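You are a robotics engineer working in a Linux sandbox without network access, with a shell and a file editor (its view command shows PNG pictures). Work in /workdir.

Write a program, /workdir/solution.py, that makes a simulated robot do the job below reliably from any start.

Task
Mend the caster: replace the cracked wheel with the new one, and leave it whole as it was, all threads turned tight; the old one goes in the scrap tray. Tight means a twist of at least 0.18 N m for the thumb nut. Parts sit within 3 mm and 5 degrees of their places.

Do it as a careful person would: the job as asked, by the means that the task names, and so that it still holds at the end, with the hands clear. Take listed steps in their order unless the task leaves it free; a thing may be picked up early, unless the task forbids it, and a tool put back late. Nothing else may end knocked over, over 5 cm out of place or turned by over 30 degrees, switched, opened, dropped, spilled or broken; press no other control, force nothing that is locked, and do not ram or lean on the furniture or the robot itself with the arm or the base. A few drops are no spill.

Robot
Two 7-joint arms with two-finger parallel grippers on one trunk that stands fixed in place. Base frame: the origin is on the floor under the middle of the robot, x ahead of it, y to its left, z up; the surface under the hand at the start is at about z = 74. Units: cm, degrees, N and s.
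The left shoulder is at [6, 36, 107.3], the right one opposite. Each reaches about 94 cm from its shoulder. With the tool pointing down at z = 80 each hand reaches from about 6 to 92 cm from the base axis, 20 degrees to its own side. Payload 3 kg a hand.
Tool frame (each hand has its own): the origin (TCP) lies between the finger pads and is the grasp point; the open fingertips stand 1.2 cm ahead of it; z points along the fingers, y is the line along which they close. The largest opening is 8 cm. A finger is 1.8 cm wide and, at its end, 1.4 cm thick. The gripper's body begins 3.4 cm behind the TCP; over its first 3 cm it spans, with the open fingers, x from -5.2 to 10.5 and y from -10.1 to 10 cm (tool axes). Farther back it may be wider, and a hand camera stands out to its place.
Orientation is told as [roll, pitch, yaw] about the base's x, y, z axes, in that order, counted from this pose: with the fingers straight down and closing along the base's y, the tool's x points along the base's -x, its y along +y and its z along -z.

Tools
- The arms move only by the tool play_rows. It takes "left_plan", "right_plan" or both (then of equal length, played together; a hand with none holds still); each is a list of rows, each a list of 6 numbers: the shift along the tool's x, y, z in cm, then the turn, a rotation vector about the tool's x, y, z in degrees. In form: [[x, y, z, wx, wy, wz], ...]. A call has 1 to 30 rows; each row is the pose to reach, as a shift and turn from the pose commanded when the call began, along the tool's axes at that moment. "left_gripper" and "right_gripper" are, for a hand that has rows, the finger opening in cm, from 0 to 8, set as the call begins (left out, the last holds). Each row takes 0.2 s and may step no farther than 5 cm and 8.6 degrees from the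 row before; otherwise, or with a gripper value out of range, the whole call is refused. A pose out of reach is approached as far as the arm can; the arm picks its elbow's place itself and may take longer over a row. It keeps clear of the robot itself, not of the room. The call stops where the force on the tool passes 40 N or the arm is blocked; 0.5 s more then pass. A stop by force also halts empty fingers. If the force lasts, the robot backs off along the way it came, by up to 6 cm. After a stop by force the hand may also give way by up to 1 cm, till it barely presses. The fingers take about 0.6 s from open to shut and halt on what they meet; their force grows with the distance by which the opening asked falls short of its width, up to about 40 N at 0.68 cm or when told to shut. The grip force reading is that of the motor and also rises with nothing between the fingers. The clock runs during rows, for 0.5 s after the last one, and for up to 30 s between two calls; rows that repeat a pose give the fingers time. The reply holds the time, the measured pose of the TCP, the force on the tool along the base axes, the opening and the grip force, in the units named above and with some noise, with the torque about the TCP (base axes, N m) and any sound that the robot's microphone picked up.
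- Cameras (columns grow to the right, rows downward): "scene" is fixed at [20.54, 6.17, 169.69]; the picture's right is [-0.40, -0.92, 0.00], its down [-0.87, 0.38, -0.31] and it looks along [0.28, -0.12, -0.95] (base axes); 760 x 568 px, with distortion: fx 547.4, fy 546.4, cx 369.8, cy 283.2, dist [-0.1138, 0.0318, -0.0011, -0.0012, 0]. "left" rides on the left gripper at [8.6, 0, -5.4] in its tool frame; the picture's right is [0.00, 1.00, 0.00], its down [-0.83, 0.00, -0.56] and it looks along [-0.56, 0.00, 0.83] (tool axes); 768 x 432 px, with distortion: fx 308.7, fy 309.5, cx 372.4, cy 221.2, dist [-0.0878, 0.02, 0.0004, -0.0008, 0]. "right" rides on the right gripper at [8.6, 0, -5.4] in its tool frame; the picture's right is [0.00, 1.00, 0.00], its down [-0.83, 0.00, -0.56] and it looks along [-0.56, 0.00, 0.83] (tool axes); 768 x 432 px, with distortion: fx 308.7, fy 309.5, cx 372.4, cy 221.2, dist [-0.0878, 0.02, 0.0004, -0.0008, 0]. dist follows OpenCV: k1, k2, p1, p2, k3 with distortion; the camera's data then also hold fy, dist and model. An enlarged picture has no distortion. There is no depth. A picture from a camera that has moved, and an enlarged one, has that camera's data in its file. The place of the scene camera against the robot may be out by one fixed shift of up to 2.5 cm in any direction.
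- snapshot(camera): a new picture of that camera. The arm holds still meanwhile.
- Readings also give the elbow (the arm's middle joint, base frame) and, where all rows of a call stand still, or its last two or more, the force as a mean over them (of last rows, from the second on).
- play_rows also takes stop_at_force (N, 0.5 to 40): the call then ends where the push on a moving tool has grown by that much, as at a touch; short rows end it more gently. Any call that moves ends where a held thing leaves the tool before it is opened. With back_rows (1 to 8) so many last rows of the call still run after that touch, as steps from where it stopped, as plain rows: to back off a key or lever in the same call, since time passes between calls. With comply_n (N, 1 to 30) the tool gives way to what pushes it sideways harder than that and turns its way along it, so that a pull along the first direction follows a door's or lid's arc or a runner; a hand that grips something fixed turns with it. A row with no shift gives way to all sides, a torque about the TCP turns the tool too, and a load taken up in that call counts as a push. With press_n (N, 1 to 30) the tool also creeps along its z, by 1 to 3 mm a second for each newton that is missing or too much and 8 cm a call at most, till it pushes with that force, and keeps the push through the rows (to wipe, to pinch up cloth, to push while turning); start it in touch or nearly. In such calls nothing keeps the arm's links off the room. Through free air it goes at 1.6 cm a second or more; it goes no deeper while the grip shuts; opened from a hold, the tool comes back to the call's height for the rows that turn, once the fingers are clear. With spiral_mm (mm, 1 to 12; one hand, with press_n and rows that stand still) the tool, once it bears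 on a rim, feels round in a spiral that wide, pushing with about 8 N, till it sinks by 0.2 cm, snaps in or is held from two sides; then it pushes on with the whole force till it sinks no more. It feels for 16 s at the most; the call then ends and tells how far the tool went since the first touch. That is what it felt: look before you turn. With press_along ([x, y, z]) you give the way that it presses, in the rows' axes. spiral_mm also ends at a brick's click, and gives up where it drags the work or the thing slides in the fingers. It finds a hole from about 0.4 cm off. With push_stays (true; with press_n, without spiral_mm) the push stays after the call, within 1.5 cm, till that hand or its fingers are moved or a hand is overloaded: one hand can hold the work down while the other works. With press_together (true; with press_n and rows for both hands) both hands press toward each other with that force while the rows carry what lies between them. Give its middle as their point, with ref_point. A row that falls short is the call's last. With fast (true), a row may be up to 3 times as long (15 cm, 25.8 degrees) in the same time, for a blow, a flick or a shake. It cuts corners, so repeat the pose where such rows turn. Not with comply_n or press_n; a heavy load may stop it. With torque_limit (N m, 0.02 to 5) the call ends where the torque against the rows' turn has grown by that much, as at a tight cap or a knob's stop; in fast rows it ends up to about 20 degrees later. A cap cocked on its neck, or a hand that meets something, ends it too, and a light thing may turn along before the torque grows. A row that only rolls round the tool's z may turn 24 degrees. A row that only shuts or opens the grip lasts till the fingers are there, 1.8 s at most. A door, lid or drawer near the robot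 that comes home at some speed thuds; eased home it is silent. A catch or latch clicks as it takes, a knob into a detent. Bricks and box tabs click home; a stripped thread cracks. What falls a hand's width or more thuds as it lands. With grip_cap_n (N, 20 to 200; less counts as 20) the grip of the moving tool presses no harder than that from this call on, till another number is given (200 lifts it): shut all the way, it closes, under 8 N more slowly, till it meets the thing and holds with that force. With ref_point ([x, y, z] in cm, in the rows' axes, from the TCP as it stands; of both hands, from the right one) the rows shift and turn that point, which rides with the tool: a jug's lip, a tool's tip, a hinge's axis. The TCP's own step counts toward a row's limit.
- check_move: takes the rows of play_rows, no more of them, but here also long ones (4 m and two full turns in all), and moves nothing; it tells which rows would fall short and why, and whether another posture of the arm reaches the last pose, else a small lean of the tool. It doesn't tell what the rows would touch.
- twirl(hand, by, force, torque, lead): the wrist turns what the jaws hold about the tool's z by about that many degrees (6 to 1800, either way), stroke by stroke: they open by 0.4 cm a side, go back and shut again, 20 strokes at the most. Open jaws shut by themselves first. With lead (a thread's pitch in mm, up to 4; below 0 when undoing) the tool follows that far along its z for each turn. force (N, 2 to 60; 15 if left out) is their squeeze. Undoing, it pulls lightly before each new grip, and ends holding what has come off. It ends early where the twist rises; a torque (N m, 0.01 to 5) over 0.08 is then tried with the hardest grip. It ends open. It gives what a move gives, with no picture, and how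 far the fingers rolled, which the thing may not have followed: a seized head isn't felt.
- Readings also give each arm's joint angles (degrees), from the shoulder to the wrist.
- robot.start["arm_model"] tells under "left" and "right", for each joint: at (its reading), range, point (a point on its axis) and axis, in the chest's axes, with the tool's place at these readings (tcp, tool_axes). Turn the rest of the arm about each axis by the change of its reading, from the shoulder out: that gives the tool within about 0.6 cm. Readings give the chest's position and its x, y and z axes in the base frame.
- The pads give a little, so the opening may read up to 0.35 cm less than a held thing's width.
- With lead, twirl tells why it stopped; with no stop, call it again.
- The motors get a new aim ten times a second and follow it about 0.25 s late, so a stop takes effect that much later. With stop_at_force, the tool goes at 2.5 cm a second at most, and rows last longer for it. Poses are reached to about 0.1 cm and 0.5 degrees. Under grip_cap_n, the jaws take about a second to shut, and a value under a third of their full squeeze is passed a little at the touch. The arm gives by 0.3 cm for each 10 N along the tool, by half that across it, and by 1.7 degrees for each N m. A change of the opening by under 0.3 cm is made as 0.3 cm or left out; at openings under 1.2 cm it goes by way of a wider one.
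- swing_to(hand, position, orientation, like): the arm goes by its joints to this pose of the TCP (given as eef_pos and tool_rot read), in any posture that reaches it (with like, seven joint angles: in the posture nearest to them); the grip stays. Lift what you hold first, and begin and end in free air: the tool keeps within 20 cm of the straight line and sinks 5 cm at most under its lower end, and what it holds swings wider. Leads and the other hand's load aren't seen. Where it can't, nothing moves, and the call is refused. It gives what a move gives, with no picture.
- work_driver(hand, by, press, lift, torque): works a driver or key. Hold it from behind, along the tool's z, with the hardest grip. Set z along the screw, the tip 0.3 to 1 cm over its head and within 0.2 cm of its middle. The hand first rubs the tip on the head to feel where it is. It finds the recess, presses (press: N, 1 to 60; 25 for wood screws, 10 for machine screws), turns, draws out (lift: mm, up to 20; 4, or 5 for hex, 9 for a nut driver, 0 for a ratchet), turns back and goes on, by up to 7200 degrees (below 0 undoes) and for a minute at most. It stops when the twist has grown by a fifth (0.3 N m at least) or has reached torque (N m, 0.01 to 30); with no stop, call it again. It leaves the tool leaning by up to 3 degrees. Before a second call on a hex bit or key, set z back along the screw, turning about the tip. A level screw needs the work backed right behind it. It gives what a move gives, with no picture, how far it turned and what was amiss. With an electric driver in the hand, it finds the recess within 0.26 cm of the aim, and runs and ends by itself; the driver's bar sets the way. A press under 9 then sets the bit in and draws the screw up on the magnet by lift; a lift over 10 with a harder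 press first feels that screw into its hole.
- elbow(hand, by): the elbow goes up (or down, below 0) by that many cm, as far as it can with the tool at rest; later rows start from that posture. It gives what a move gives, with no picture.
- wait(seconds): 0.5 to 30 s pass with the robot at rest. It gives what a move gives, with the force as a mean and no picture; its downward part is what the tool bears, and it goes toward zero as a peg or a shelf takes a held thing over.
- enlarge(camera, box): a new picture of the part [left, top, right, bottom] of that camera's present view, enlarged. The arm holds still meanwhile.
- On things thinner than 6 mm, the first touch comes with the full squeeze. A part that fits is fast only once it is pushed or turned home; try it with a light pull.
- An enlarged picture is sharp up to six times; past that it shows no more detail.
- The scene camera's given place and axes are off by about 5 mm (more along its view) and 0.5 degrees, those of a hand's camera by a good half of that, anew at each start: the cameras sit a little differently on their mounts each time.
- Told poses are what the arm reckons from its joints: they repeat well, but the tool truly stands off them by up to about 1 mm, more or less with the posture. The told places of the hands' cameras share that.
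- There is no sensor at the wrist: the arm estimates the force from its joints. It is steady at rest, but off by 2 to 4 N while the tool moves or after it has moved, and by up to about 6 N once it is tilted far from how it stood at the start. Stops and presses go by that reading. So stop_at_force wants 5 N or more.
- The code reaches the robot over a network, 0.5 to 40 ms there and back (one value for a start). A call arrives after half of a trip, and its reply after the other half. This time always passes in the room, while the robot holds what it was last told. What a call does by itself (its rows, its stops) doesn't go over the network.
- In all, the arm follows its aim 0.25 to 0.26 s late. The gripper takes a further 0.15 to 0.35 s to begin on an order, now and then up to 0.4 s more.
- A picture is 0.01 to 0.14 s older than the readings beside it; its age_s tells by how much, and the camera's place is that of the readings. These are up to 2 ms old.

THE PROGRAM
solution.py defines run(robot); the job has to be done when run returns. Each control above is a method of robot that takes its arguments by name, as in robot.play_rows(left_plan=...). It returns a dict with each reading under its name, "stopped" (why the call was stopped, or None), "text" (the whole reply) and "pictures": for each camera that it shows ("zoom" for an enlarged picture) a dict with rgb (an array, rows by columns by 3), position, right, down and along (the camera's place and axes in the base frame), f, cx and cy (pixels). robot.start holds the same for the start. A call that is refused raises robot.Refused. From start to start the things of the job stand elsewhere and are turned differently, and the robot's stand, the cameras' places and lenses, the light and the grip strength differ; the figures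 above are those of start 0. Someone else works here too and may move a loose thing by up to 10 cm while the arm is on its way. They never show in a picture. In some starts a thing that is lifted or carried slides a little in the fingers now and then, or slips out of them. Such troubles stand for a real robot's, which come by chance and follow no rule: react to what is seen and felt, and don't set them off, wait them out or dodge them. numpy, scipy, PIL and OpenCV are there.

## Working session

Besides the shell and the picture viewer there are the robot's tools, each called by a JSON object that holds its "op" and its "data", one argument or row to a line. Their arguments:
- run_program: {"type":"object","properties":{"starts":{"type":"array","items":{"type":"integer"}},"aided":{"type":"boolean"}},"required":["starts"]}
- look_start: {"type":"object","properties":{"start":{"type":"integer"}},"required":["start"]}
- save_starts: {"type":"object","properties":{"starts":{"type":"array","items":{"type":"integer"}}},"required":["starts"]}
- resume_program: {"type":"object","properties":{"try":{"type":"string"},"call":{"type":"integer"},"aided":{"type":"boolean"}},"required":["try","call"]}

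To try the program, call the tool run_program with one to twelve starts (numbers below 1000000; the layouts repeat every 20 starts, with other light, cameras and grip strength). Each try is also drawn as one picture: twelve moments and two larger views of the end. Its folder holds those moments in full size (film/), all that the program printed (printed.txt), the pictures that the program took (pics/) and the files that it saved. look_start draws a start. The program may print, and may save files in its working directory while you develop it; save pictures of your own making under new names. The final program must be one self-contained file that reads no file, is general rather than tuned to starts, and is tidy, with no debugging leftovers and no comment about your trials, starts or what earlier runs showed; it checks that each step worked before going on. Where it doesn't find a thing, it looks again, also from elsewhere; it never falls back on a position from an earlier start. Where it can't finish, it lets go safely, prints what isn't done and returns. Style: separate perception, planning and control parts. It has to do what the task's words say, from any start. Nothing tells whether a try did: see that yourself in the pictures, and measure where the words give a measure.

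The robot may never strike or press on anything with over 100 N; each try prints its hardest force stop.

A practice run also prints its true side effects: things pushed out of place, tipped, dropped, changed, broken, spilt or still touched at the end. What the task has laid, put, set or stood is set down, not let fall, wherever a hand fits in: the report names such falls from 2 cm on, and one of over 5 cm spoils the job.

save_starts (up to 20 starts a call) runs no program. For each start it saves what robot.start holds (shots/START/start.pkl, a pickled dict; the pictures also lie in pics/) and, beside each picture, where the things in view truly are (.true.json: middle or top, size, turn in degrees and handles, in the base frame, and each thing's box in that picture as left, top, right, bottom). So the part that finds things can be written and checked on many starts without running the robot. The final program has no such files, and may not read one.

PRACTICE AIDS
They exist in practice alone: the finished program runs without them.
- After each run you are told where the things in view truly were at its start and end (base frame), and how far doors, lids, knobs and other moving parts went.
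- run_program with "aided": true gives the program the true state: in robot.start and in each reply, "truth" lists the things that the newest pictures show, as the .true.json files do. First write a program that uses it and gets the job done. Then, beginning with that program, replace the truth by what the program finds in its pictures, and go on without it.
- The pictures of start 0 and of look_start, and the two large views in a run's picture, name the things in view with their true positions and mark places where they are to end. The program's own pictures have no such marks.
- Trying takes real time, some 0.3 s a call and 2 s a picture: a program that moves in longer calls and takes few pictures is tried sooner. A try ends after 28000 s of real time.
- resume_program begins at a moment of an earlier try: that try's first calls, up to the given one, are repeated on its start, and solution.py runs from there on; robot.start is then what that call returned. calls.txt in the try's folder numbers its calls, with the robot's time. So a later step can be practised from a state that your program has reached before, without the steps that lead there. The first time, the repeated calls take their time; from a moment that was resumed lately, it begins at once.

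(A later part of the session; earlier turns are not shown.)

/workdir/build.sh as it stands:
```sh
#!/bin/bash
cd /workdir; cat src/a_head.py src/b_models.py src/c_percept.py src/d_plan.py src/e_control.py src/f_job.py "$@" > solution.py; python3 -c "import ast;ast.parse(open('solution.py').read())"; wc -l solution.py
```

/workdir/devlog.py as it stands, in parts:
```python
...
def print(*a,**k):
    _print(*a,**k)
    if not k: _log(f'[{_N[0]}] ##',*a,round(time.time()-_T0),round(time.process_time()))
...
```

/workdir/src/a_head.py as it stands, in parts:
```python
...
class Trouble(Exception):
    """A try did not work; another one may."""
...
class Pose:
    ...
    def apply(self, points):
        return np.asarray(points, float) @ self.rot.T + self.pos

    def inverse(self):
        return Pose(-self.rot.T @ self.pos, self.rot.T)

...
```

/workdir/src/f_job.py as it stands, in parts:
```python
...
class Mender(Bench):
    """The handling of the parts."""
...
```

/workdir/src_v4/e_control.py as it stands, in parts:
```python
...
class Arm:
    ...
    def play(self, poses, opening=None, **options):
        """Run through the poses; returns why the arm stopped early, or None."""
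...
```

```bash
cd /workdir; cat src/f_job.py
```

```text
# ======================================================================================
# The job
# ======================================================================================

class Bench:
    """What is known of the work place, and the ways of looking at it."""

    def __init__(self, robot):
        self.right, self.left = Arm(robot, "right"), Arm(robot, "left")
        self.arm = self.left  # the one that is out over the board
        self.board = self.tray = self.caster = None
        self.fitted = [OLD_WHEEL, PLATE, NUT]  # the parts in the caster
        self.places = {}                       # where the other parts were last seen
        self.bumps = []                        # places where a load met something unforeseen
        self.blocked = []                      # grips on the way to which the fingers did
        self.held = self.in_hand = self.span = None  # the part in the jaws, its pose and width there

    def obstacles(self, but=None):
        return ([leaflet_space(self.board), wall_space(self.board)]
                + [(self.caster, box) for box in VISE_BOXES] + tray_walls(self.tray)
                + [(pose, part.box) for part, pose in self.places.items() if part is not but]
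                + [(self.seat(part), part.box) for part in self.fitted if but not in self.fitted])

    def seat(self, part):
        return self.caster.raised(part.seat)

    def carry_z(self, height):
        """The TCP's z with the load so far over the board."""
        return self.board.z + height + max(-underside(self.held, Pose(np.zeros(3), self.arm.aim.rot) @ self.in_hand),
                                           FINGERTIP)

    def safe_z(self):
        return self.carry_z(STUD_TIP + CARRY_GAP) if self.held else self.board.z + TRAVEL_HEIGHT

    def gate(self, hand):
        """The pose by which the hand leaves or reaches this one, and at which it is free to turn."""
        if self.held and np.linalg.norm((hand.pos - self.caster.pos)[:2]) < 3.5:
            hand = porch(self.board, self.caster, hand)
        return turning_place(self.board, hand)

    def travel(self, goal, opening=None):
        """Take the hand over the goal, at a height that clears all on the board."""
        if self.board is None:
            self.arm.move(goal, opening=opening)
            return
        if self.arm.aim.pos[2] < self.safe_z() - 1.0:
            self.arm.move(self.arm.aim.at_least(self.safe_z()))
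        self.arm.ease_wrist()
        if self.arm.is_twisted and self.held is None:
            self.arm.move(turning_place(self.board, self.arm.aim.at_least(self.board.z + SWING_HEIGHT)))
            self.arm.untwist()
        start, end = self.arm.aim.at_least(self.safe_z()), goal.at_least(self.safe_z())
        way = [] if start.is_near(end, 3, 10) else [self.gate(start), self.gate(end)]
        self.arm.move(*(self.carrying(start, *way, end) if way and self.held else (start, *way, end)), opening=opening)

    def carrying(self, start, leaving, arriving, end):
        """The way for a load: round the things on the board, and low towards its end."""
        obstacles = self.obstacles()
        corners = plan_carry(self.arm.side, leaving, arriving, self.board, obstacles)
        poses = self.arm.route([start, leaving, *corners, arriving, end], 2.8, 7.2)
        bulk = np.vstack([hand_points(self.span + 2.0), 1.4 * self.in_hand.apply(self.held.hull)])
        return keep_low(poses, self.carry_z(LOW_CARRY), bulk, obstacles)

    def park(self):
        self.travel(PARKED[self.arm.side])

    def use(self, arm):
        if arm is not self.arm:
            self.park()
            self.arm = arm

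    def arm_for(self, point, wanted):
        other = self.left if wanted is self.right else self.right
        return wanted if is_within_reach(wanted.side, point) or not is_within_reach(other.side, point) else other

    def overviews(self):
        """Pictures of the work place from above, from one place after another."""
        for along in (0, -20, 20):
            middle = Pose([49, -4, 116]) if self.board is None else self.board.pose.raised(40)
            hand = middle @ Pose.at([0, along, 0], 0, 15)
            for _ in range(8):
                if self.arm.reaches(hand):
                    self.travel(hand, opening=8)
                    yield self.arm.look()
                    break
                inward = shoulder(self.arm.side) - hand.pos[:2]
                hand = Pose(hand.pos + np.r_[4 * inward / np.linalg.norm(inward), -1], hand.rot)

    def update(self, view):
        """Note where the tray and the vise stand in an overview; returns whether both were seen."""
        tray, middle = find_tray(view, self.board), find_vise(view, self.board)
        self.tray = tray or self.tray
        if middle is None:
            return False
        fit = fit_vise(self.arm.zoom(middle + [[0, 0, 0], [0, 0, 8]], 11), middle)
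        if fit.support > 0.55:
            self.caster = fit.pose
        return tray is not None and fit.support > 0.55

    def survey(self):
        self.use(self.right)
        self.board = next(filter(None, map(find_board, self.overviews())), None)
        if self.board is None:
            raise Trouble("the work board is not to be seen")
        for view in self.overviews():
            self.board = find_board(view) or self.board
            if self.update(view):
                return
        raise Trouble("the vise or the scrap tray is not to be seen")

    def zooms(self, hands, point, margin):
        """Enlarged pictures of a point, one after another, from those of these poses that the hand gets to."""
        for hand in (hand.at_least(self.safe_z()) for hand in hands):
            if (is_within_reach(self.arm.side, hand.pos, 30, 85) and self.arm.reaches(hand)
                    and clearance(hand.apply(hand_points(8)), self.obstacles()) > 0):
                self.travel(hand)
                yield self.arm.zoom(point[None], margin)

    def calibrate(self, part, guess, yaw):
        """Find how the working arm's camera sits on its mount; returns the part's exact pose."""
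        top = guess.apply(part.middle + part.height * UP)
        views = list(self.zooms(calibration_views(top, yaw), top, part.width / 2 + 1.8))
        result = calibrate(views, part, guess)
        if result is None:
            raise Trouble(f"the views of the {part.name} do not agree")
        self.arm.mount, pose = result
        return pose

    def measure_caster(self):
        """Calibrate on the nut, which also gives the exact place of the caster and height of the board."""
        nut = self.calibrate(NUT, self.seat(NUT), self.caster.yaw + 180)
        self.caster = Pose(nut.pos - NUT.seat * UP, self.caster.rot)
        self.tray = self.tray.raised(self.caster.pos[2] - self.board.z)
        self.board.pose = self.board.pose.raised(self.caster.pos[2] - self.board.z)

    def face_caster(self):
        """Bring the right camera over the axle."""
        self.use(self.right)
        self.travel(self.caster @ Pose.at([-6, 0, 0], 180))

    def see_caster(self):
        """Measure the open caster; if it is not where it was, look for the vise again."""
        overviews = self.overviews()
        while True:
            self.face_caster()
            view = self.arm.zoom(self.caster.apply(caster_edges(self.fitted)[:, :3]), 1.0)
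            fit = fit_caster(view, self.caster, self.fitted)
            if fit.support > 0.55:
                self.caster = fit.pose
                return
            if not any(map(self.update, overviews)):
                raise Trouble("the caster is not to be seen")

    def see_tray(self):
        """Look at the tray from just above; if it is not where it was, look for it again."""
        overviews = self.overviews()
        while True:
            self.travel(Pose.at(self.tray.pos, resting_yaw(self.arm.side, self.tray.pos)))
            tray = find_tray(self.arm.look(), self.board)
            if tray:
                self.tray = tray
                return
            if not any(map(self.update, overviews)):
                raise Trouble("the scrap tray is not to be seen")

    def see_in_caster(self, part):
        """The part's pose if it is on the axle or the stud, else None."""
        self.face_caster()
        guess = self.seat(part).raised(0.3)
        view = self.arm.zoom(guess.apply(part.edges[:, :3]), 1.2)
        fit = fit_level(view, part.edges, guess, 1.2, 0.6, min(part.period / 2, 30))
        self.fitted = [other for other in self.fitted if other is not part]
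        if not looks_like(view, self.board, part, fit) or fit.pose.pos[2] < self.seat(part).pos[2] - 0.4:
            return None
        self.fitted.append(part)
        self.caster = Pose([*fit.pose.pos[:2], self.caster.pos[2]], self.caster.rot)
        return fit.pose

    def see_lying(self, part, guess, span, arm):
        """The part's pose if it lies about there, else None."""
        middle = guess.apply(part.middle)
        self.use(self.arm_for(middle, arm))
        hands = [Pose.at(middle, self.board.pose.yaw - SIDES[self.arm.side] * swing) for swing in (0, 90)]
        for view in self.zooms(hands, middle + part.height * UP, span + 3.0):
            fit = fit_part(view, part, guess, span)
            if not looks_like(view, self.board, part, fit):
                continue
            pose = fit.pose
            if not lies_level(view, part, fit):
                return self.see_tumbled(part, middle, self.arm)
            if not self.arm.mount.any():
                pose = self.calibrate(part, pose, resting_yaw(self.arm.side, middle))
            self.places[part] = pose
            return pose
        return None

    def see_tumbled(self, part, spot, arm):
        """The part's pose if it lies about there, in whatever attitude, else None."""
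        self.use(self.arm_for(spot, arm))
        point = spot + 3 * UP
        views = list(self.zooms(views_round(self.arm.side, point), point, 7.5))
        pose = find_tumbled(views, self.board, part, spot) if len(views) >= 3 else None
        if pose:
            self.places[part] = pose
        return pose

    def sightings(self, part, arm):
        """One look for a part after another, the simplest first; each gives its pose or None."""
        for view in self.overviews():
            self.update(view)
            spots = find_spots(view, self.board, part)
            yield from (self.see_lying(part, Pose(spot - part.middle), 2.0, arm) for spot in spots)
            yield self.see_in_caster(part)
            yield from (self.see_tumbled(part, spot, arm) for spot in [*spots, self.caster.pos])

    def search(self, part, arm):
        pose = next(filter(None, self.sightings(part, arm)), None)
        if pose is None:
            raise Stuck(f"the {part.name} is not to be found")
        return pose

    def locate(self, part, arm):
        """Find a part: where it was last seen, or else anywhere on and about the board."""
        last = self.places.pop(part, None)
        pose = self.see_lying(part, last, 1.5, arm) if last else self.see_in_caster(part)
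        return pose or self.search(part, arm)

    def holds(self):
        return self.held is not None and abs(self.arm.opening - self.span + 0.1) < 0.4

    def see_held(self):
        """Measure how the part sits in the jaws; returns its pose."""
        part, hand = self.held, self.arm.pose
        if not self.holds():
            raise Trouble(f"the {part.name} is not in the jaws")
        view = self.arm.zoom((hand @ self.in_hand).apply(part.edges[:, :3]), 0.6)
        fit = fit_held(view, part, hand, self.in_hand)
        if fit.support < 0.55:
            raise Trouble(f"the {part.name} sits askew in the jaws")
        self.in_hand = hand.inverse() @ fit.pose
        return fit.pose


class Mender(Bench):
    """The handling of the parts."""

    TOUCH, PULL = 8.0, 12.0  # N; the vise stands loose and takes little more
    TWIST = 0.3              # N m, well over what counts as tight

    def reach_for(self, part, pose):
        """Put the open jaws round a part."""
        grips = plan_grips(self.arm.side, part, pose, self.obstacles(but=part))
        grips.sort(key=lambda grip: sum(grip[0].is_near(hand, 0.8, 25) for hand in self.blocked))
        grip = next((grip for grip in grips[:12] if self.arm.reaches(grip[0])), None)
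        if grip is None:
            raise Trouble(f"the hand does not get at the {part.name}")
        hand, self.span, opening = grip
        self.travel(hand, opening)
        if not self.arm.sink_to(hand, self.TOUCH + 1, slow=part.height + 0.5):
            self.blocked += [hand, hand @ Pose.at(np.zeros(3), 180)]
            raise Trouble(f"the fingers met something by the {part.name}")

    def pull_off(self):
        """Grip the nut and pull lightly; returns whether it came up."""
        self.arm.set_jaws(0)
        start = self.arm.aim
        self.arm.play([start.raised(min(0.05 * row, 0.45)) for row in range(1, 15)])
        if self.arm.pose.pos[2] > start.pos[2] + 0.3:
            return True
        self.arm.play([start] * 3)
        return False

    def unscrew(self, nut):
        """Turn the nut off its thread; it ends in the jaws."""
        for _ in range(9):
            self.reach_for(NUT, nut)
            thread_left = self.seat(NUT).pos[2] + THREAD_LENGTH - nut.pos[2]
            if thread_left < 0.05 and self.pull_off():
                return
            if "come off" in self.arm.twirl(-thread_angle(thread_left) - 200, force=30, torque=1.0):
                return
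            nut = self.see_in_caster(NUT)
            if nut is None:
                raise Trouble("the thumb nut has left its stud")
        raise Trouble("the thumb nut does not come off")

    def lift(self):
        return self.arm.feel_to(self.arm.aim.at_least(self.safe_z()), self.PULL, step=0.4)

    def pick(self, part, pose):
        if part is NUT and part in self.fitted:
            self.unscrew(pose)
            in_hand = Pose.at(part.grip, 15).inverse()
        else:
            self.reach_for(part, pose)
            in_hand = self.arm.pose.inverse() @ pose
        self.arm.set_jaws(0)
        self.held, self.in_hand = part, in_hand
        if not self.holds():
            raise Trouble(f"the jaws missed the {part.name}")
        self.places.pop(part, None)
        self.fitted = [other for other in self.fitted if other is not part]
        if not self.lift():
            raise Trouble(f"the {part.name} did not come up with the hand")
        if self.is_held_straight():
            self.see_held()

    def is_held_straight(self):
        return self.in_hand.tilt < 4 and (self.held is not PLATE or abs(self.in_hand.yaw) > 172)

    def release(self):
        self.arm.set_jaws(min(self.span + 1.2, 8.0))
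        self.held = None

    def set_down(self, hand):
        """Lower the held part until it stands, with the hand at about this pose, and let go."""
        part, pose = self.held, hand @ self.in_hand
        self.travel(hand)
        self.places[part] = pose
        self.arm.sink_to(hand.raised(-0.8), self.TOUCH - 1, slow=2.3)
        if not self.holds():
            raise Trouble(f"the {part.name} slipped out of the jaws")
        if self.arm.pose.pos[2] > hand.pos[2] + 1.2:
            self.bumps.append((self.places.pop(part), part.box))
            raise Trouble(f"the {part.name} met something on its way down")
        self.release()

    def lay_aside(self, taker=None):
        """Lay the held part on the board: near the caster, or near the tray if the left arm is to take it."""
        taker = taker or self.right
        gate = porch(self.board, self.caster, self.caster @ Pose.at(np.zeros(3), 180))
        near = gate if taker is self.right else Pose(self.tray.pos)
        hands = plan_parking(self.arm.side, taker.side, self.held, self.in_hand, self.board, near,
                             self.obstacles() + self.bumps + [(gate, (0,) * 6)])
        hand = next(filter(self.arm.reaches, islice(hands, 30)), None)
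        if hand is None:
            raise Trouble(f"there is no free place for the {self.held.name}")
        self.set_down(hand)

    def lay_in_tray(self):
        yaw = resting_yaw(self.arm.side, self.tray.pos)
        self.set_down(setting_pose(self.held, self.in_hand, self.tray.pos + TRAY_FLOOR * UP, yaw))

    def fitting_pose(self):
        """The hand's pose with the held part on its seat, or the nut on the start of its thread."""
        seat = self.seat(self.held).raised(THREAD_LENGTH if self.held is NUT else 0.0)
        if self.held is not PLATE:
            seat = seat @ Pose.at(np.zeros(3), 180 + self.in_hand.yaw)
        return seat @ self.in_hand.inverse()

    def gap_to_seat(self):
        return self.see_held().pos[2] - (self.fitting_pose() @ self.in_hand).pos[2]

    def fit_on(self):
        """Lower the held part over the stud to its seat; the nut also gets its first turns."""
        part = self.held
        self.travel(self.fitting_pose())
        self.see_held()
        self.travel(self.fitting_pose())
        self.arm.sink_to(self.fitting_pose().raised(-0.55), self.TOUCH)
        gap = self.gap_to_seat()
        if gap > 0.22:
            self.arm.feel_round(self.TOUCH)
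            gap = self.gap_to_seat()
        if not -0.35 < gap < 0.25:
            raise Trouble(f"the {part.name} does not find its seat")
        if part is NUT:
            self.held = None
            self.arm.twirl(thread_angle(THREAD_LENGTH), force=30, torque=self.TWIST)
        else:
            self.release()
        self.fitted.append(part)

    def is_aside(self, part, pose):
        return is_level(pose) and pose.pos[2] < self.board.z + 1.0

    def is_in_tray(self, part, pose):
        return self.is_aside(part, pose) and np.abs(self.tray.inverse().apply(pose.pos)[:2]).max() < TRAY_HALF - 1.5

    def is_on_stud(self, part, pose):
        return part in self.fitted

    def is_seated(self, part, pose):
        return (part in self.fitted and pose.pos[2] < self.seat(part).pos[2] + 0.25
                and (part is not PLATE or abs(wrap(pose.yaw - self.caster.yaw)) < 3))

    def recover(self):
        """After a trouble: put down what is still held, and get the fingers clear."""
        if self.board is None:
            return
        if self.holds() and self.lift() and self.holds():
            self.lay_aside()
        elif self.held:
            self.release()
        if self.arm.aim.pos[2] < self.safe_z() - 0.3:
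            self.lift()

    def persist(self, attempt, tries, failure):
        """Repeat an attempt, clearing up after each trouble, until it returns something."""
        for _ in range(tries):
            try:
                self.recover()
                result = attempt()
                if result:
                    return result
            except Trouble as trouble:
                print(f"Trouble: {trouble}.")
        raise Stuck(failure)

    def bring(self, part, is_there, put, arm, look=None):
        """Find, take and put a part until it is seen to be where it should; returns its pose.
        The arm that puts it first has a look at where it goes."""
        def attempt():
            pose = self.locate(part, arm)
            if is_there(part, pose):
                return pose
            if look and self.arm is arm:
                look()
            self.pick(part, pose)
            if self.arm is arm and self.is_held_straight():
                put()
            else:
                self.lay_aside(arm)
            return None

        return self.persist(attempt, 12, f"the {part.name} did not get to its place")

    def take_off(self, part):
        self.bring(part, self.is_aside, self.lay_aside, self.right)

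    def fit(self, part, is_there):
        def look():
            if part not in self.fitted:
                self.see_caster()

        return self.bring(part, is_there, self.fit_on, self.right, look)

    def wring(self):
        """Give the nut strokes with the hardest grip; returns whether it comes to stand still on its seat."""
        nut = self.see_in_caster(NUT)
        for _ in range(6):
            if nut is None or not self.is_seated(NUT, nut):
                break
            self.reach_for(NUT, nut)
            self.arm.set_jaws(0)
            stroke = self.arm.route([self.arm.aim @ Pose.at(np.zeros(3), -24)], 1, 4)
            self.arm.play(stroke, torque_limit=1.5 * self.TWIST)
            self.arm.set_jaws(NUT.width + 1.2)
            before, nut = nut, self.see_in_caster(NUT)
            if nut and abs(wrap(nut.yaw - before.yaw, NUT.period)) < 2.5:
                return True
        return False

    def screw_down(self):
        """Give the nut a run of turns; returns whether it met the twist and then stood still."""
        nut = self.fit(NUT, self.is_on_stud)
        self.reach_for(NUT, nut)
        by = thread_angle(nut.pos[2] - self.seat(NUT).pos[2]) + 400
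        stop = self.arm.twirl(by, force=30, torque=self.TWIST)
        return "torque asked for" in stop and self.wring()

    def take_stock(self):
        self.survey()
        self.measure_caster()
        return self.search(NEW_WHEEL, self.right)

    def scrap_old_wheel(self):
        """Put the old wheel in the tray; returns whether it is seen there."""
        arm = self.arm_for(self.tray.pos, self.right)
        pose = self.bring(OLD_WHEEL, self.is_in_tray, self.lay_in_tray, arm, self.see_tray)
        self.see_tray()
        return self.is_in_tray(OLD_WHEEL, pose)

    def steps(self):
        return [("find the caster, the tray and the new wheel",
                 lambda: self.persist(self.take_stock, 3, "the work place is not as expected")),
                ("take off the thumb nut", lambda: self.take_off(NUT)),
                ("take off the side plate", lambda: self.take_off(PLATE)),
                ("put the cracked wheel in the tray",
                 lambda: self.persist(self.scrap_old_wheel, 3, "the cracked wheel was not seen in the tray")),
                ("fit the new wheel", lambda: self.fit(NEW_WHEEL, self.is_seated)),
                ("fit the side plate", lambda: self.fit(PLATE, self.is_seated)),
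                ("fit and tighten the thumb nut",
                 lambda: self.persist(self.screw_down, 8, "the thumb nut was not felt to get tight"))]

    def withdraw(self):
        self.recover()
        self.park()


def run(robot):
    mender = Mender(robot)
    steps = mender.steps()
    try:
        while steps:
            name, step = steps[0]
            step()
            print(f"Done: {name}.")
            steps.pop(0)
    except (Stuck, robot.Refused) as trouble:
        print(f"Stopped: {trouble}. Not done: {'; '.join(name for name, _ in steps)}.")
    try:
        mender.withdraw()
    except (Trouble, robot.Refused) as trouble:
        print(f"The hand could not be drawn back: {trouble}.")
```

```bash
cd /workdir; cat devlog.py; echo ------; cat stress.py; echo -----; cat ed.py; ls runs | tail -20
```

```text
# ---- development logging ----
import pickle, functools
np.set_printoptions(suppress=True,linewidth=220,precision=2)
_LOG=open('log.txt','w'); _J=open('joints.txt','w'); _N=[0]; _VIEWS=[]
import time
_T0=time.time()
def _log(*a): print(*a,file=_LOG,flush=True)
def _f(x):
    if isinstance(x,Pose): return f"P({x.pos} y{x.yaw:.1f} t{x.tilt:.1f})"
    if isinstance(x,Fit): return f"Fit({_f(x.pose)} s{x.support:.2f})"
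    if isinstance(x,Part): return x.name
    if isinstance(x,Arm): return x.side
    if isinstance(x,View): return f"V{getattr(x,'n','?')}"
    if isinstance(x,Board): return f"B({_f(x.pose)} {x.colour})"
    if isinstance(x,(list,tuple)): return '['+', '.join(_f(y) for y in x[:6])+']'
    if isinstance(x,np.ndarray): return str(x) if x.size<7 else 'arr'
    if isinstance(x,float): return f"{x:.2f}"
    if callable(x): return getattr(x,'__name__','')
    return str(x)[:110]
def _wrap(owner,name,pre=False,extra=None):
    fn=owner[name] if isinstance(owner,dict) else getattr(owner,name)
    @functools.wraps(fn)
    def w(*a,**k):
        args=' '.join(_f(x) for x in a[:4] if not isinstance(x,(Bench,Board)))
        if pre: _log(f'[{_N[0]}] >',name,args)
        r=fn(*a,**k)
        if not pre: _log(f'[{_N[0]}]    ',name,args,'->',_f(r),extra(a,r) if extra else '')
        return r
    if isinstance(owner,dict): owner[name]=w
    else: setattr(owner,name,w)
def _st(a,r):
    A=a[0]; return f"| at {_f(A.pose)} F{A.reading('force')} w{A.opening} g{A.reading('grip_force')} {str(A.reply['stopped'])[:70]} {A.reply.get('fingers rolled','')} {'HEARD' if 'heard' in A.reply['text'] else ''}"
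for n in ('find_board','find_tray','find_vise','fit_vise','find_spots','fit_held','fit_caster','calibrate','find_lumps','find_tumbled'): _wrap(globals(),n)
_wrap(globals(),'looks_like',extra=lambda a,r: np.median(a[0].colours(a[3].pose.apply(a[2].skin)),axis=0)-a[1].colour)
for n in ('sink_to','feel_round','set_jaws','twirl'): _wrap(Arm,n,extra=_st)
_wrap(Mender,'lift',extra=lambda a,r:_st([a[0].arm],r))
_wrap(Bench,'see_held',extra=lambda a,r:'in hand '+_f(a[0].in_hand))
_wrap(Mender,'wring'); _wrap(Mender,'gap_to_seat'); _wrap(globals(),'keep_low',extra=lambda a,r:str([round(float(p.pos[2]),1) for p in r])); _wrap(Arm,'untwist',extra=lambda a,r:_st(a,r)+str(a[0].reading('joint angles'))); _wrap(Mender,'pull_off'); _wrap(globals(),'plan_carry')
for n in ('see_tumbled','pick','set_down','fit_on','bring','locate','search'): _wrap(Mender,n,pre=True)
_vi=View.__init__
def _vinit(s,p,m):
    _vi(s,p,m); s.n=len(_VIEWS); _VIEWS.append(1)
    q={k:v for k,v in p.items() if k!='rgb'}; q['jpg']=cv2.imencode('.jpg',p['rgb'][:,:,::-1],[1,96])[1].tobytes(); q['mount']=m; q['call']=_N[0]
    with open('views.pkl','ab') as f: pickle.dump(q,f)
View.__init__=_vinit
class _R:
    def __init__(s,r): s.r=r; s.start=r.start; s.Refused=r.Refused
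    def __getattr__(s,n):
        def c(**k):
            _N[0]+=1; r=getattr(s.r,n)(**k)
            if 'heard' in r['text'] or 'left the tool' in r['text']: _log(f'[{_N[0]}] !!',r.get('stopped'),[l for l in r['text'].split('\n') if 'heard' in l],r.get('right_eef_pos'))
            if 'right_elbow' in r: print(_N[0],n,r['right_eef_pos'],r['right_elbow'],r['right_joint angles'],r['left_elbow'],r['left_joint angles'],r['right_torque'][2],str(r['stopped'])[:50],file=_J,flush=True)
            return r
        return c
_run=run; _print=print
def print(*a,**k):
    _print(*a,**k)
    if not k: _log(f'[{_N[0]}] ##',*a,round(time.time()-_T0),round(time.process_time()))
def run(robot): _run(_R(robot))
_loc=Mender.locate
def _locate(self,part,arm):
    n=lambda p:p.name if p else None
    st=dict(board=(self.board.pose.pos,self.board.pose.rot,self.board.colour),tray=(self.tray.pos,self.tray.rot),caster=(self.caster.pos,self.caster.rot),fitted=[n(p) for p in self.fitted],places={n(p):(q.pos,q.rot) for p,q in self.places.items()},mounts=(self.right.mount,self.left.mount),arm=self.arm.side,cams=[(a.camera_in_hand.pos,a.camera_in_hand.rot) for a in (self.right,self.left)])
    with open('states.pkl','ab') as f: pickle.dump((_N[0],st),f)
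    return _loc(self,part,arm)
Mender.locate=_locate
------

# ---- development: deliberate drops beside the stud ----
_DROPPED=set()
def _dropper(name):
    fn=getattr(Mender,name)
    def w(self,*a):
        part=self.held
        if part in _DROPPED or self.arm is not self.right: return fn(self,*a)
        _DROPPED.add(part)
        rng=np.random.default_rng([int(self.arm.robot.start['pictures']['right']['rgb'].sum()),len(_DROPPED)])
        a_=np.radians(rng.uniform(-150,150)); r=rng.uniform(0.6,2.8)
        at=self.caster.apply([r*np.cos(a_),r*np.sin(a_),0])
        hand=Pose.at([*at[:2],self.safe_z()],self.caster.yaw+180)
        self.travel(hand); self.arm.set_jaws(7); self.arm.robot.wait(seconds=1.5)
        t=[(t['name'],self.caster.inverse().apply(t['centre']),t['tilt']) for t in self.arm.robot.snapshot(camera='scene')['truth'] if t['name']==part.name and 'centre' in t]
        print('DROPPED',t)
        raise Trouble('dropped on purpose')
    setattr(Mender,name,w)
_dropper('fit_on'); _dropper('lay_in_tray')
-----
H,M,P,D,C,J=[f'/workdir/src/{n}.py' for n in 'a_head b_models c_percept d_plan e_control f_job'.split()]
def sub(fn,a,b):
    s=open(fn).read(); assert s.count(a)==1,(fn,a,s.count(a)); open(fn,'w').write(s.replace(a,b))
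def between(fn,a,b,new):
    s=open(fn).read(); i=s.index(a); j=s.index(b,i); open(fn,'w').write(s[:i]+new+s[j:])
034_start107
035_start64
036_start64
037_start100
037_start101
037_start104
037_start107
038_start121
038_start122
038_start126
038_start127
038_start134
038_start138
039_start101
039_start126
040_start126
041_start142
041_start146
041_start147
041_start148
```

```bash
cd /workdir; cat > monkey.py <<'EOF'

# ---- development: open the jaws once per part at a random point of a real carry ----
_DROPPED={}
_carry=Mender.carrying
def _carrying(self,*a):
    poses=_carry(self,*a); part=self.held
    rng=np.random.default_rng([int(self.right.robot.start['pictures']['right']['rgb'].sum()),len(_DROPPED),sum(_DROPPED.values())])
    _DROPPED[part]=_DROPPED.get(part,0)+1
    if _DROPPED[part]>2 or rng.random()<0.4: return poses
    k=int(rng.integers(1,len(poses)))
    self.arm.play(poses[:k]); self.arm.play((poses[k:]+poses[-1:]*6)[:6],opening=7); self.arm.robot.wait(seconds=1.5)
    t=[(t['name'],self.caster.inverse().apply(t['centre']),t['tilt']) for t in self.arm.robot.snapshot(camera='scene')['truth'] if t['name']==part.name and 'centre' in t]
    print('DROPPED',k,len(poses),t)
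    raise Trouble('dropped on purpose')
Mender.carrying=_carrying
EOF
./build.sh devlog.py monkey.py
```

```text
1651 solution.py
```

{"op": "run_program", "data": {
  "starts": [150,152,155,157],
  "aided": true
}}

```text
start 150: the program ran to its end; ended at 865 s after 379 calls; force stops 0; side effects: none; picture: runs/042_start150/film.png
truly, at the start (base frame, cm): caster vise middle [59.4, -6.8, 79.0], turned -69.0 degrees; new wheel middle [60.7, -33.3, 75.8], turned 107.0 degrees; side plate middle [59.3, -11.7, 81.8], turned -69.0 degrees; thumb nut middle [59.9, -13.1, 83.0], turned -69.0 degrees; cracked wheel middle [59.9, -13.1, 80.2], turned -69.0 degrees; scrap tray top [51.1, 19.8, 75.3], turned -89.0 degrees; scrap tray middle [51.1, 19.8, 76.0], turned -89.0 degrees; caster work board middle [60.4, -5.1, 74.4], turned -89.0 degrees
truly, at the end (base frame, cm): caster vise middle [59.3, -7.0, 79.0], turned -69.0 degrees; new wheel middle [59.6, -13.3, 80.2], turned 172.0 degrees; side plate middle [59.1, -11.9, 81.8], turned -70.0 degrees; thumb nut middle [59.7, -13.0, 75.7], turned 57.0 degrees; cracked wheel middle [51.1, 19.6, 76.2], turned -59.0 degrees; scrap tray top [51.1, 19.8, 75.3], turned -89.0 degrees
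Done: find the caster, the tray and the new wheel.
Done: take off the thumb nut.
Done: take off the side plate.
Done: put the cracked wheel in the tray.
Done: fit the new wheel.
DROPPED 6 12 [('side plate', array([ 7.13, -0.97,  0.27]), 0)]
Trouble: dropped on purpose.
Done: fit the side plate.
DROPPED 10 13 [('thumb nut', array([-0.29,  0.32,  0.67]), 180)]
Trouble: dropped on purpose.
Stopped: the thumb nut is not to be found. Not done: fit and tighten the thumb nut.

start 152: the program ran to its end; ended at 1023 s after 366 calls; force stops 0; side effects: none; picture: runs/042_start152/film.png
truly, at the start (base frame, cm): caster vise middle [55.6, 5.8, 79.0], turned -66.0 degrees; new wheel middle [66.8, -14.5, 75.8], turned -10.0 degrees; side plate middle [55.7, 0.9, 81.8], turned -66.0 degrees; thumb nut middle [56.3, -0.5, 83.0], turned -66.0 degrees; cracked wheel middle [56.3, -0.4, 80.2], turned -66.0 degrees; scrap tray top [46.8, 28.0, 75.3], turned -90.0 degrees; scrap tray middle [46.8, 28.0, 76.0], turned -90.0 degrees; caster work board middle [56.0, 3.0, 74.4], turned -90.0 degrees; caster leaflet middle [87.5, 15.8, 87.3], turned -93.0 degrees
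truly, at the end (base frame, cm): caster vise middle [55.6, 5.7, 79.0], turned -67.0 degrees; new wheel middle [56.3, -0.6, 80.2], turned 176.0 degrees; side plate middle [55.7, 0.8, 81.8], turned -67.0 degrees; thumb nut middle [56.2, -0.6, 83.0], turned -81.0 degrees; cracked wheel middle [47.0, 27.8, 76.2], turned -53.0 degrees; scrap tray top [46.8, 28.0, 75.3], turned -90.0 degrees
Done: find the caster, the tray and the new wheel.
Done: take off the thumb nut.
Done: take off the side plate.
Done: put the cracked wheel in the tray.
DROPPED 14 17 [('new wheel', array([ 4.3 , -1.85,  0.76]), 0)]
Trouble: dropped on purpose.
Trouble: the jaws missed the new wheel.
DROPPED 9 12 [('new wheel', array([ 4.43, -2.  ,  0.76]), 0)]
Trouble: dropped on purpose.
Done: fit the new wheel.
DROPPED 1 12 [('side plate', array([ 3.9 , -9.89,  0.26]), 0)]
Trouble: dropped on purpose.
Done: fit the side plate.
Done: fit and tighten the thumb nut.

start 155: the program ran to its end; ended at 845 s after 293 calls; force stops 0; side effects: none; picture: runs/042_start155/film.png
truly, at the start (base frame, cm): caster vise middle [66.8, -5.9, 79.0], turned -64.0 degrees; new wheel middle [61.6, -31.1, 75.8], turned -61.0 degrees; side plate middle [67.1, -10.8, 81.8], turned -64.0 degrees; thumb nut middle [67.8, -12.2, 83.0], turned -64.0 degrees; cracked wheel middle [67.8, -12.1, 80.2], turned -64.0 degrees; scrap tray top [56.7, 21.0, 75.3], turned -91.0 degrees; scrap tray middle [56.7, 21.0, 76.0], turned -91.0 degrees; caster work board middle [65.2, -4.1, 74.4], turned -91.0 degrees
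truly, at the end (base frame, cm): caster vise middle [66.8, -6.0, 79.0], turned -64.0 degrees; new wheel middle [67.8, -12.3, 80.2], turned 97.0 degrees; side plate middle [67.1, -10.9, 81.8], turned -65.0 degrees; thumb nut middle [67.8, -12.2, 83.0], turned 161.0 degrees; cracked wheel middle [56.7, 20.8, 76.2], turned -62.0 degrees; scrap tray top [56.7, 21.0, 75.3], turned -91.0 degrees
Done: find the caster, the tray and the new wheel.
DROPPED 18 26 [('thumb nut', array([ 6.01, -7.68,  0.69]), 0)]
Trouble: dropped on purpose.
Done: take off the thumb nut.
Done: take off the side plate.
Done: put the cracked wheel in the tray.
DROPPED 5 15 [('new wheel', array([10.53, -7.48,  0.79]), 0)]
Trouble: dropped on purpose.
Done: fit the new wheel.
Trouble: the side plate does not find its seat.
Done: fit the side plate.
Done: fit and tighten the thumb nut.

start 157: the program ran to its end; ended at 1211 s after 494 calls; force stops 0; side effects: none; picture: runs/042_start157/film.png
truly, at the start (base frame, cm): caster vise middle [44.6, 4.7, 79.0], turned -90.0 degrees; new wheel middle [49.5, -14.4, 75.8], turned 108.0 degrees; side plate middle [42.7, 0.2, 81.8], turned -90.0 degrees; thumb nut middle [42.7, -1.3, 83.0], turned -90.0 degrees; cracked wheel middle [42.7, -1.3, 80.2], turned -90.0 degrees; scrap tray top [36.2, 23.4, 75.3], turned -91.0 degrees; caster leaflet middle [78.2, 11.3, 87.3], turned -101.0 degrees; scrap tray middle [36.2, 23.4, 76.0], turned -91.0 degrees; caster work board middle [44.9, -1.6, 74.4], turned -91.0 degrees
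truly, at the end (base frame, cm): caster vise middle [44.6, 4.6, 79.0], turned -91.0 degrees; new wheel middle [42.6, -1.3, 80.2], turned -66.0 degrees; side plate middle [42.6, 0.1, 81.8], turned -92.0 degrees; thumb nut middle [42.6, -1.4, 83.0], turned -17.0 degrees; cracked wheel middle [36.5, 23.3, 76.2], turned -56.0 degrees; scrap tray top [36.2, 23.4, 75.3], turned -91.0 degrees
Done: find the caster, the tray and the new wheel.
DROPPED 13 26 [('thumb nut', array([ 8.92, -1.79,  0.57]), 0)]
Trouble: dropped on purpose.
Done: take off the thumb nut.
DROPPED 15 16 [('side plate', array([16.73, -2.41,  0.17]), 0)]
Trouble: dropped on purpose.
Done: take off the side plate.
DROPPED 5 21 [('cracked wheel', array([ 4.07, -3.9 ,  0.67]), 0)]
Trouble: dropped on purpose.
DROPPED 9 12 [('cracked wheel', array([ 5.95, -8.87,  0.67]), 0)]
Trouble: dropped on purpose.
Done: put the cracked wheel in the tray.
DROPPED 7 9 [('new wheel', array([ 6.53, -0.34,  1.47]), 149)]
Trouble: dropped on purpose.
Done: fit the new wheel.
DROPPED 10 13 [('side plate', array([8.11, 1.94, 0.17]), 180)]
Trouble: dropped on purpose.
Trouble: the right arm stopped: stopped in row 20 (right hand): the arm was blocked (forearm on something outside); the commanded pose is now the measured one.
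Trouble: the side plate met something on its way down.
Done: fit the side plate.
Trouble: the thumb nut did not come up with the hand.
Done: fit and tighten the thumb nut.
```

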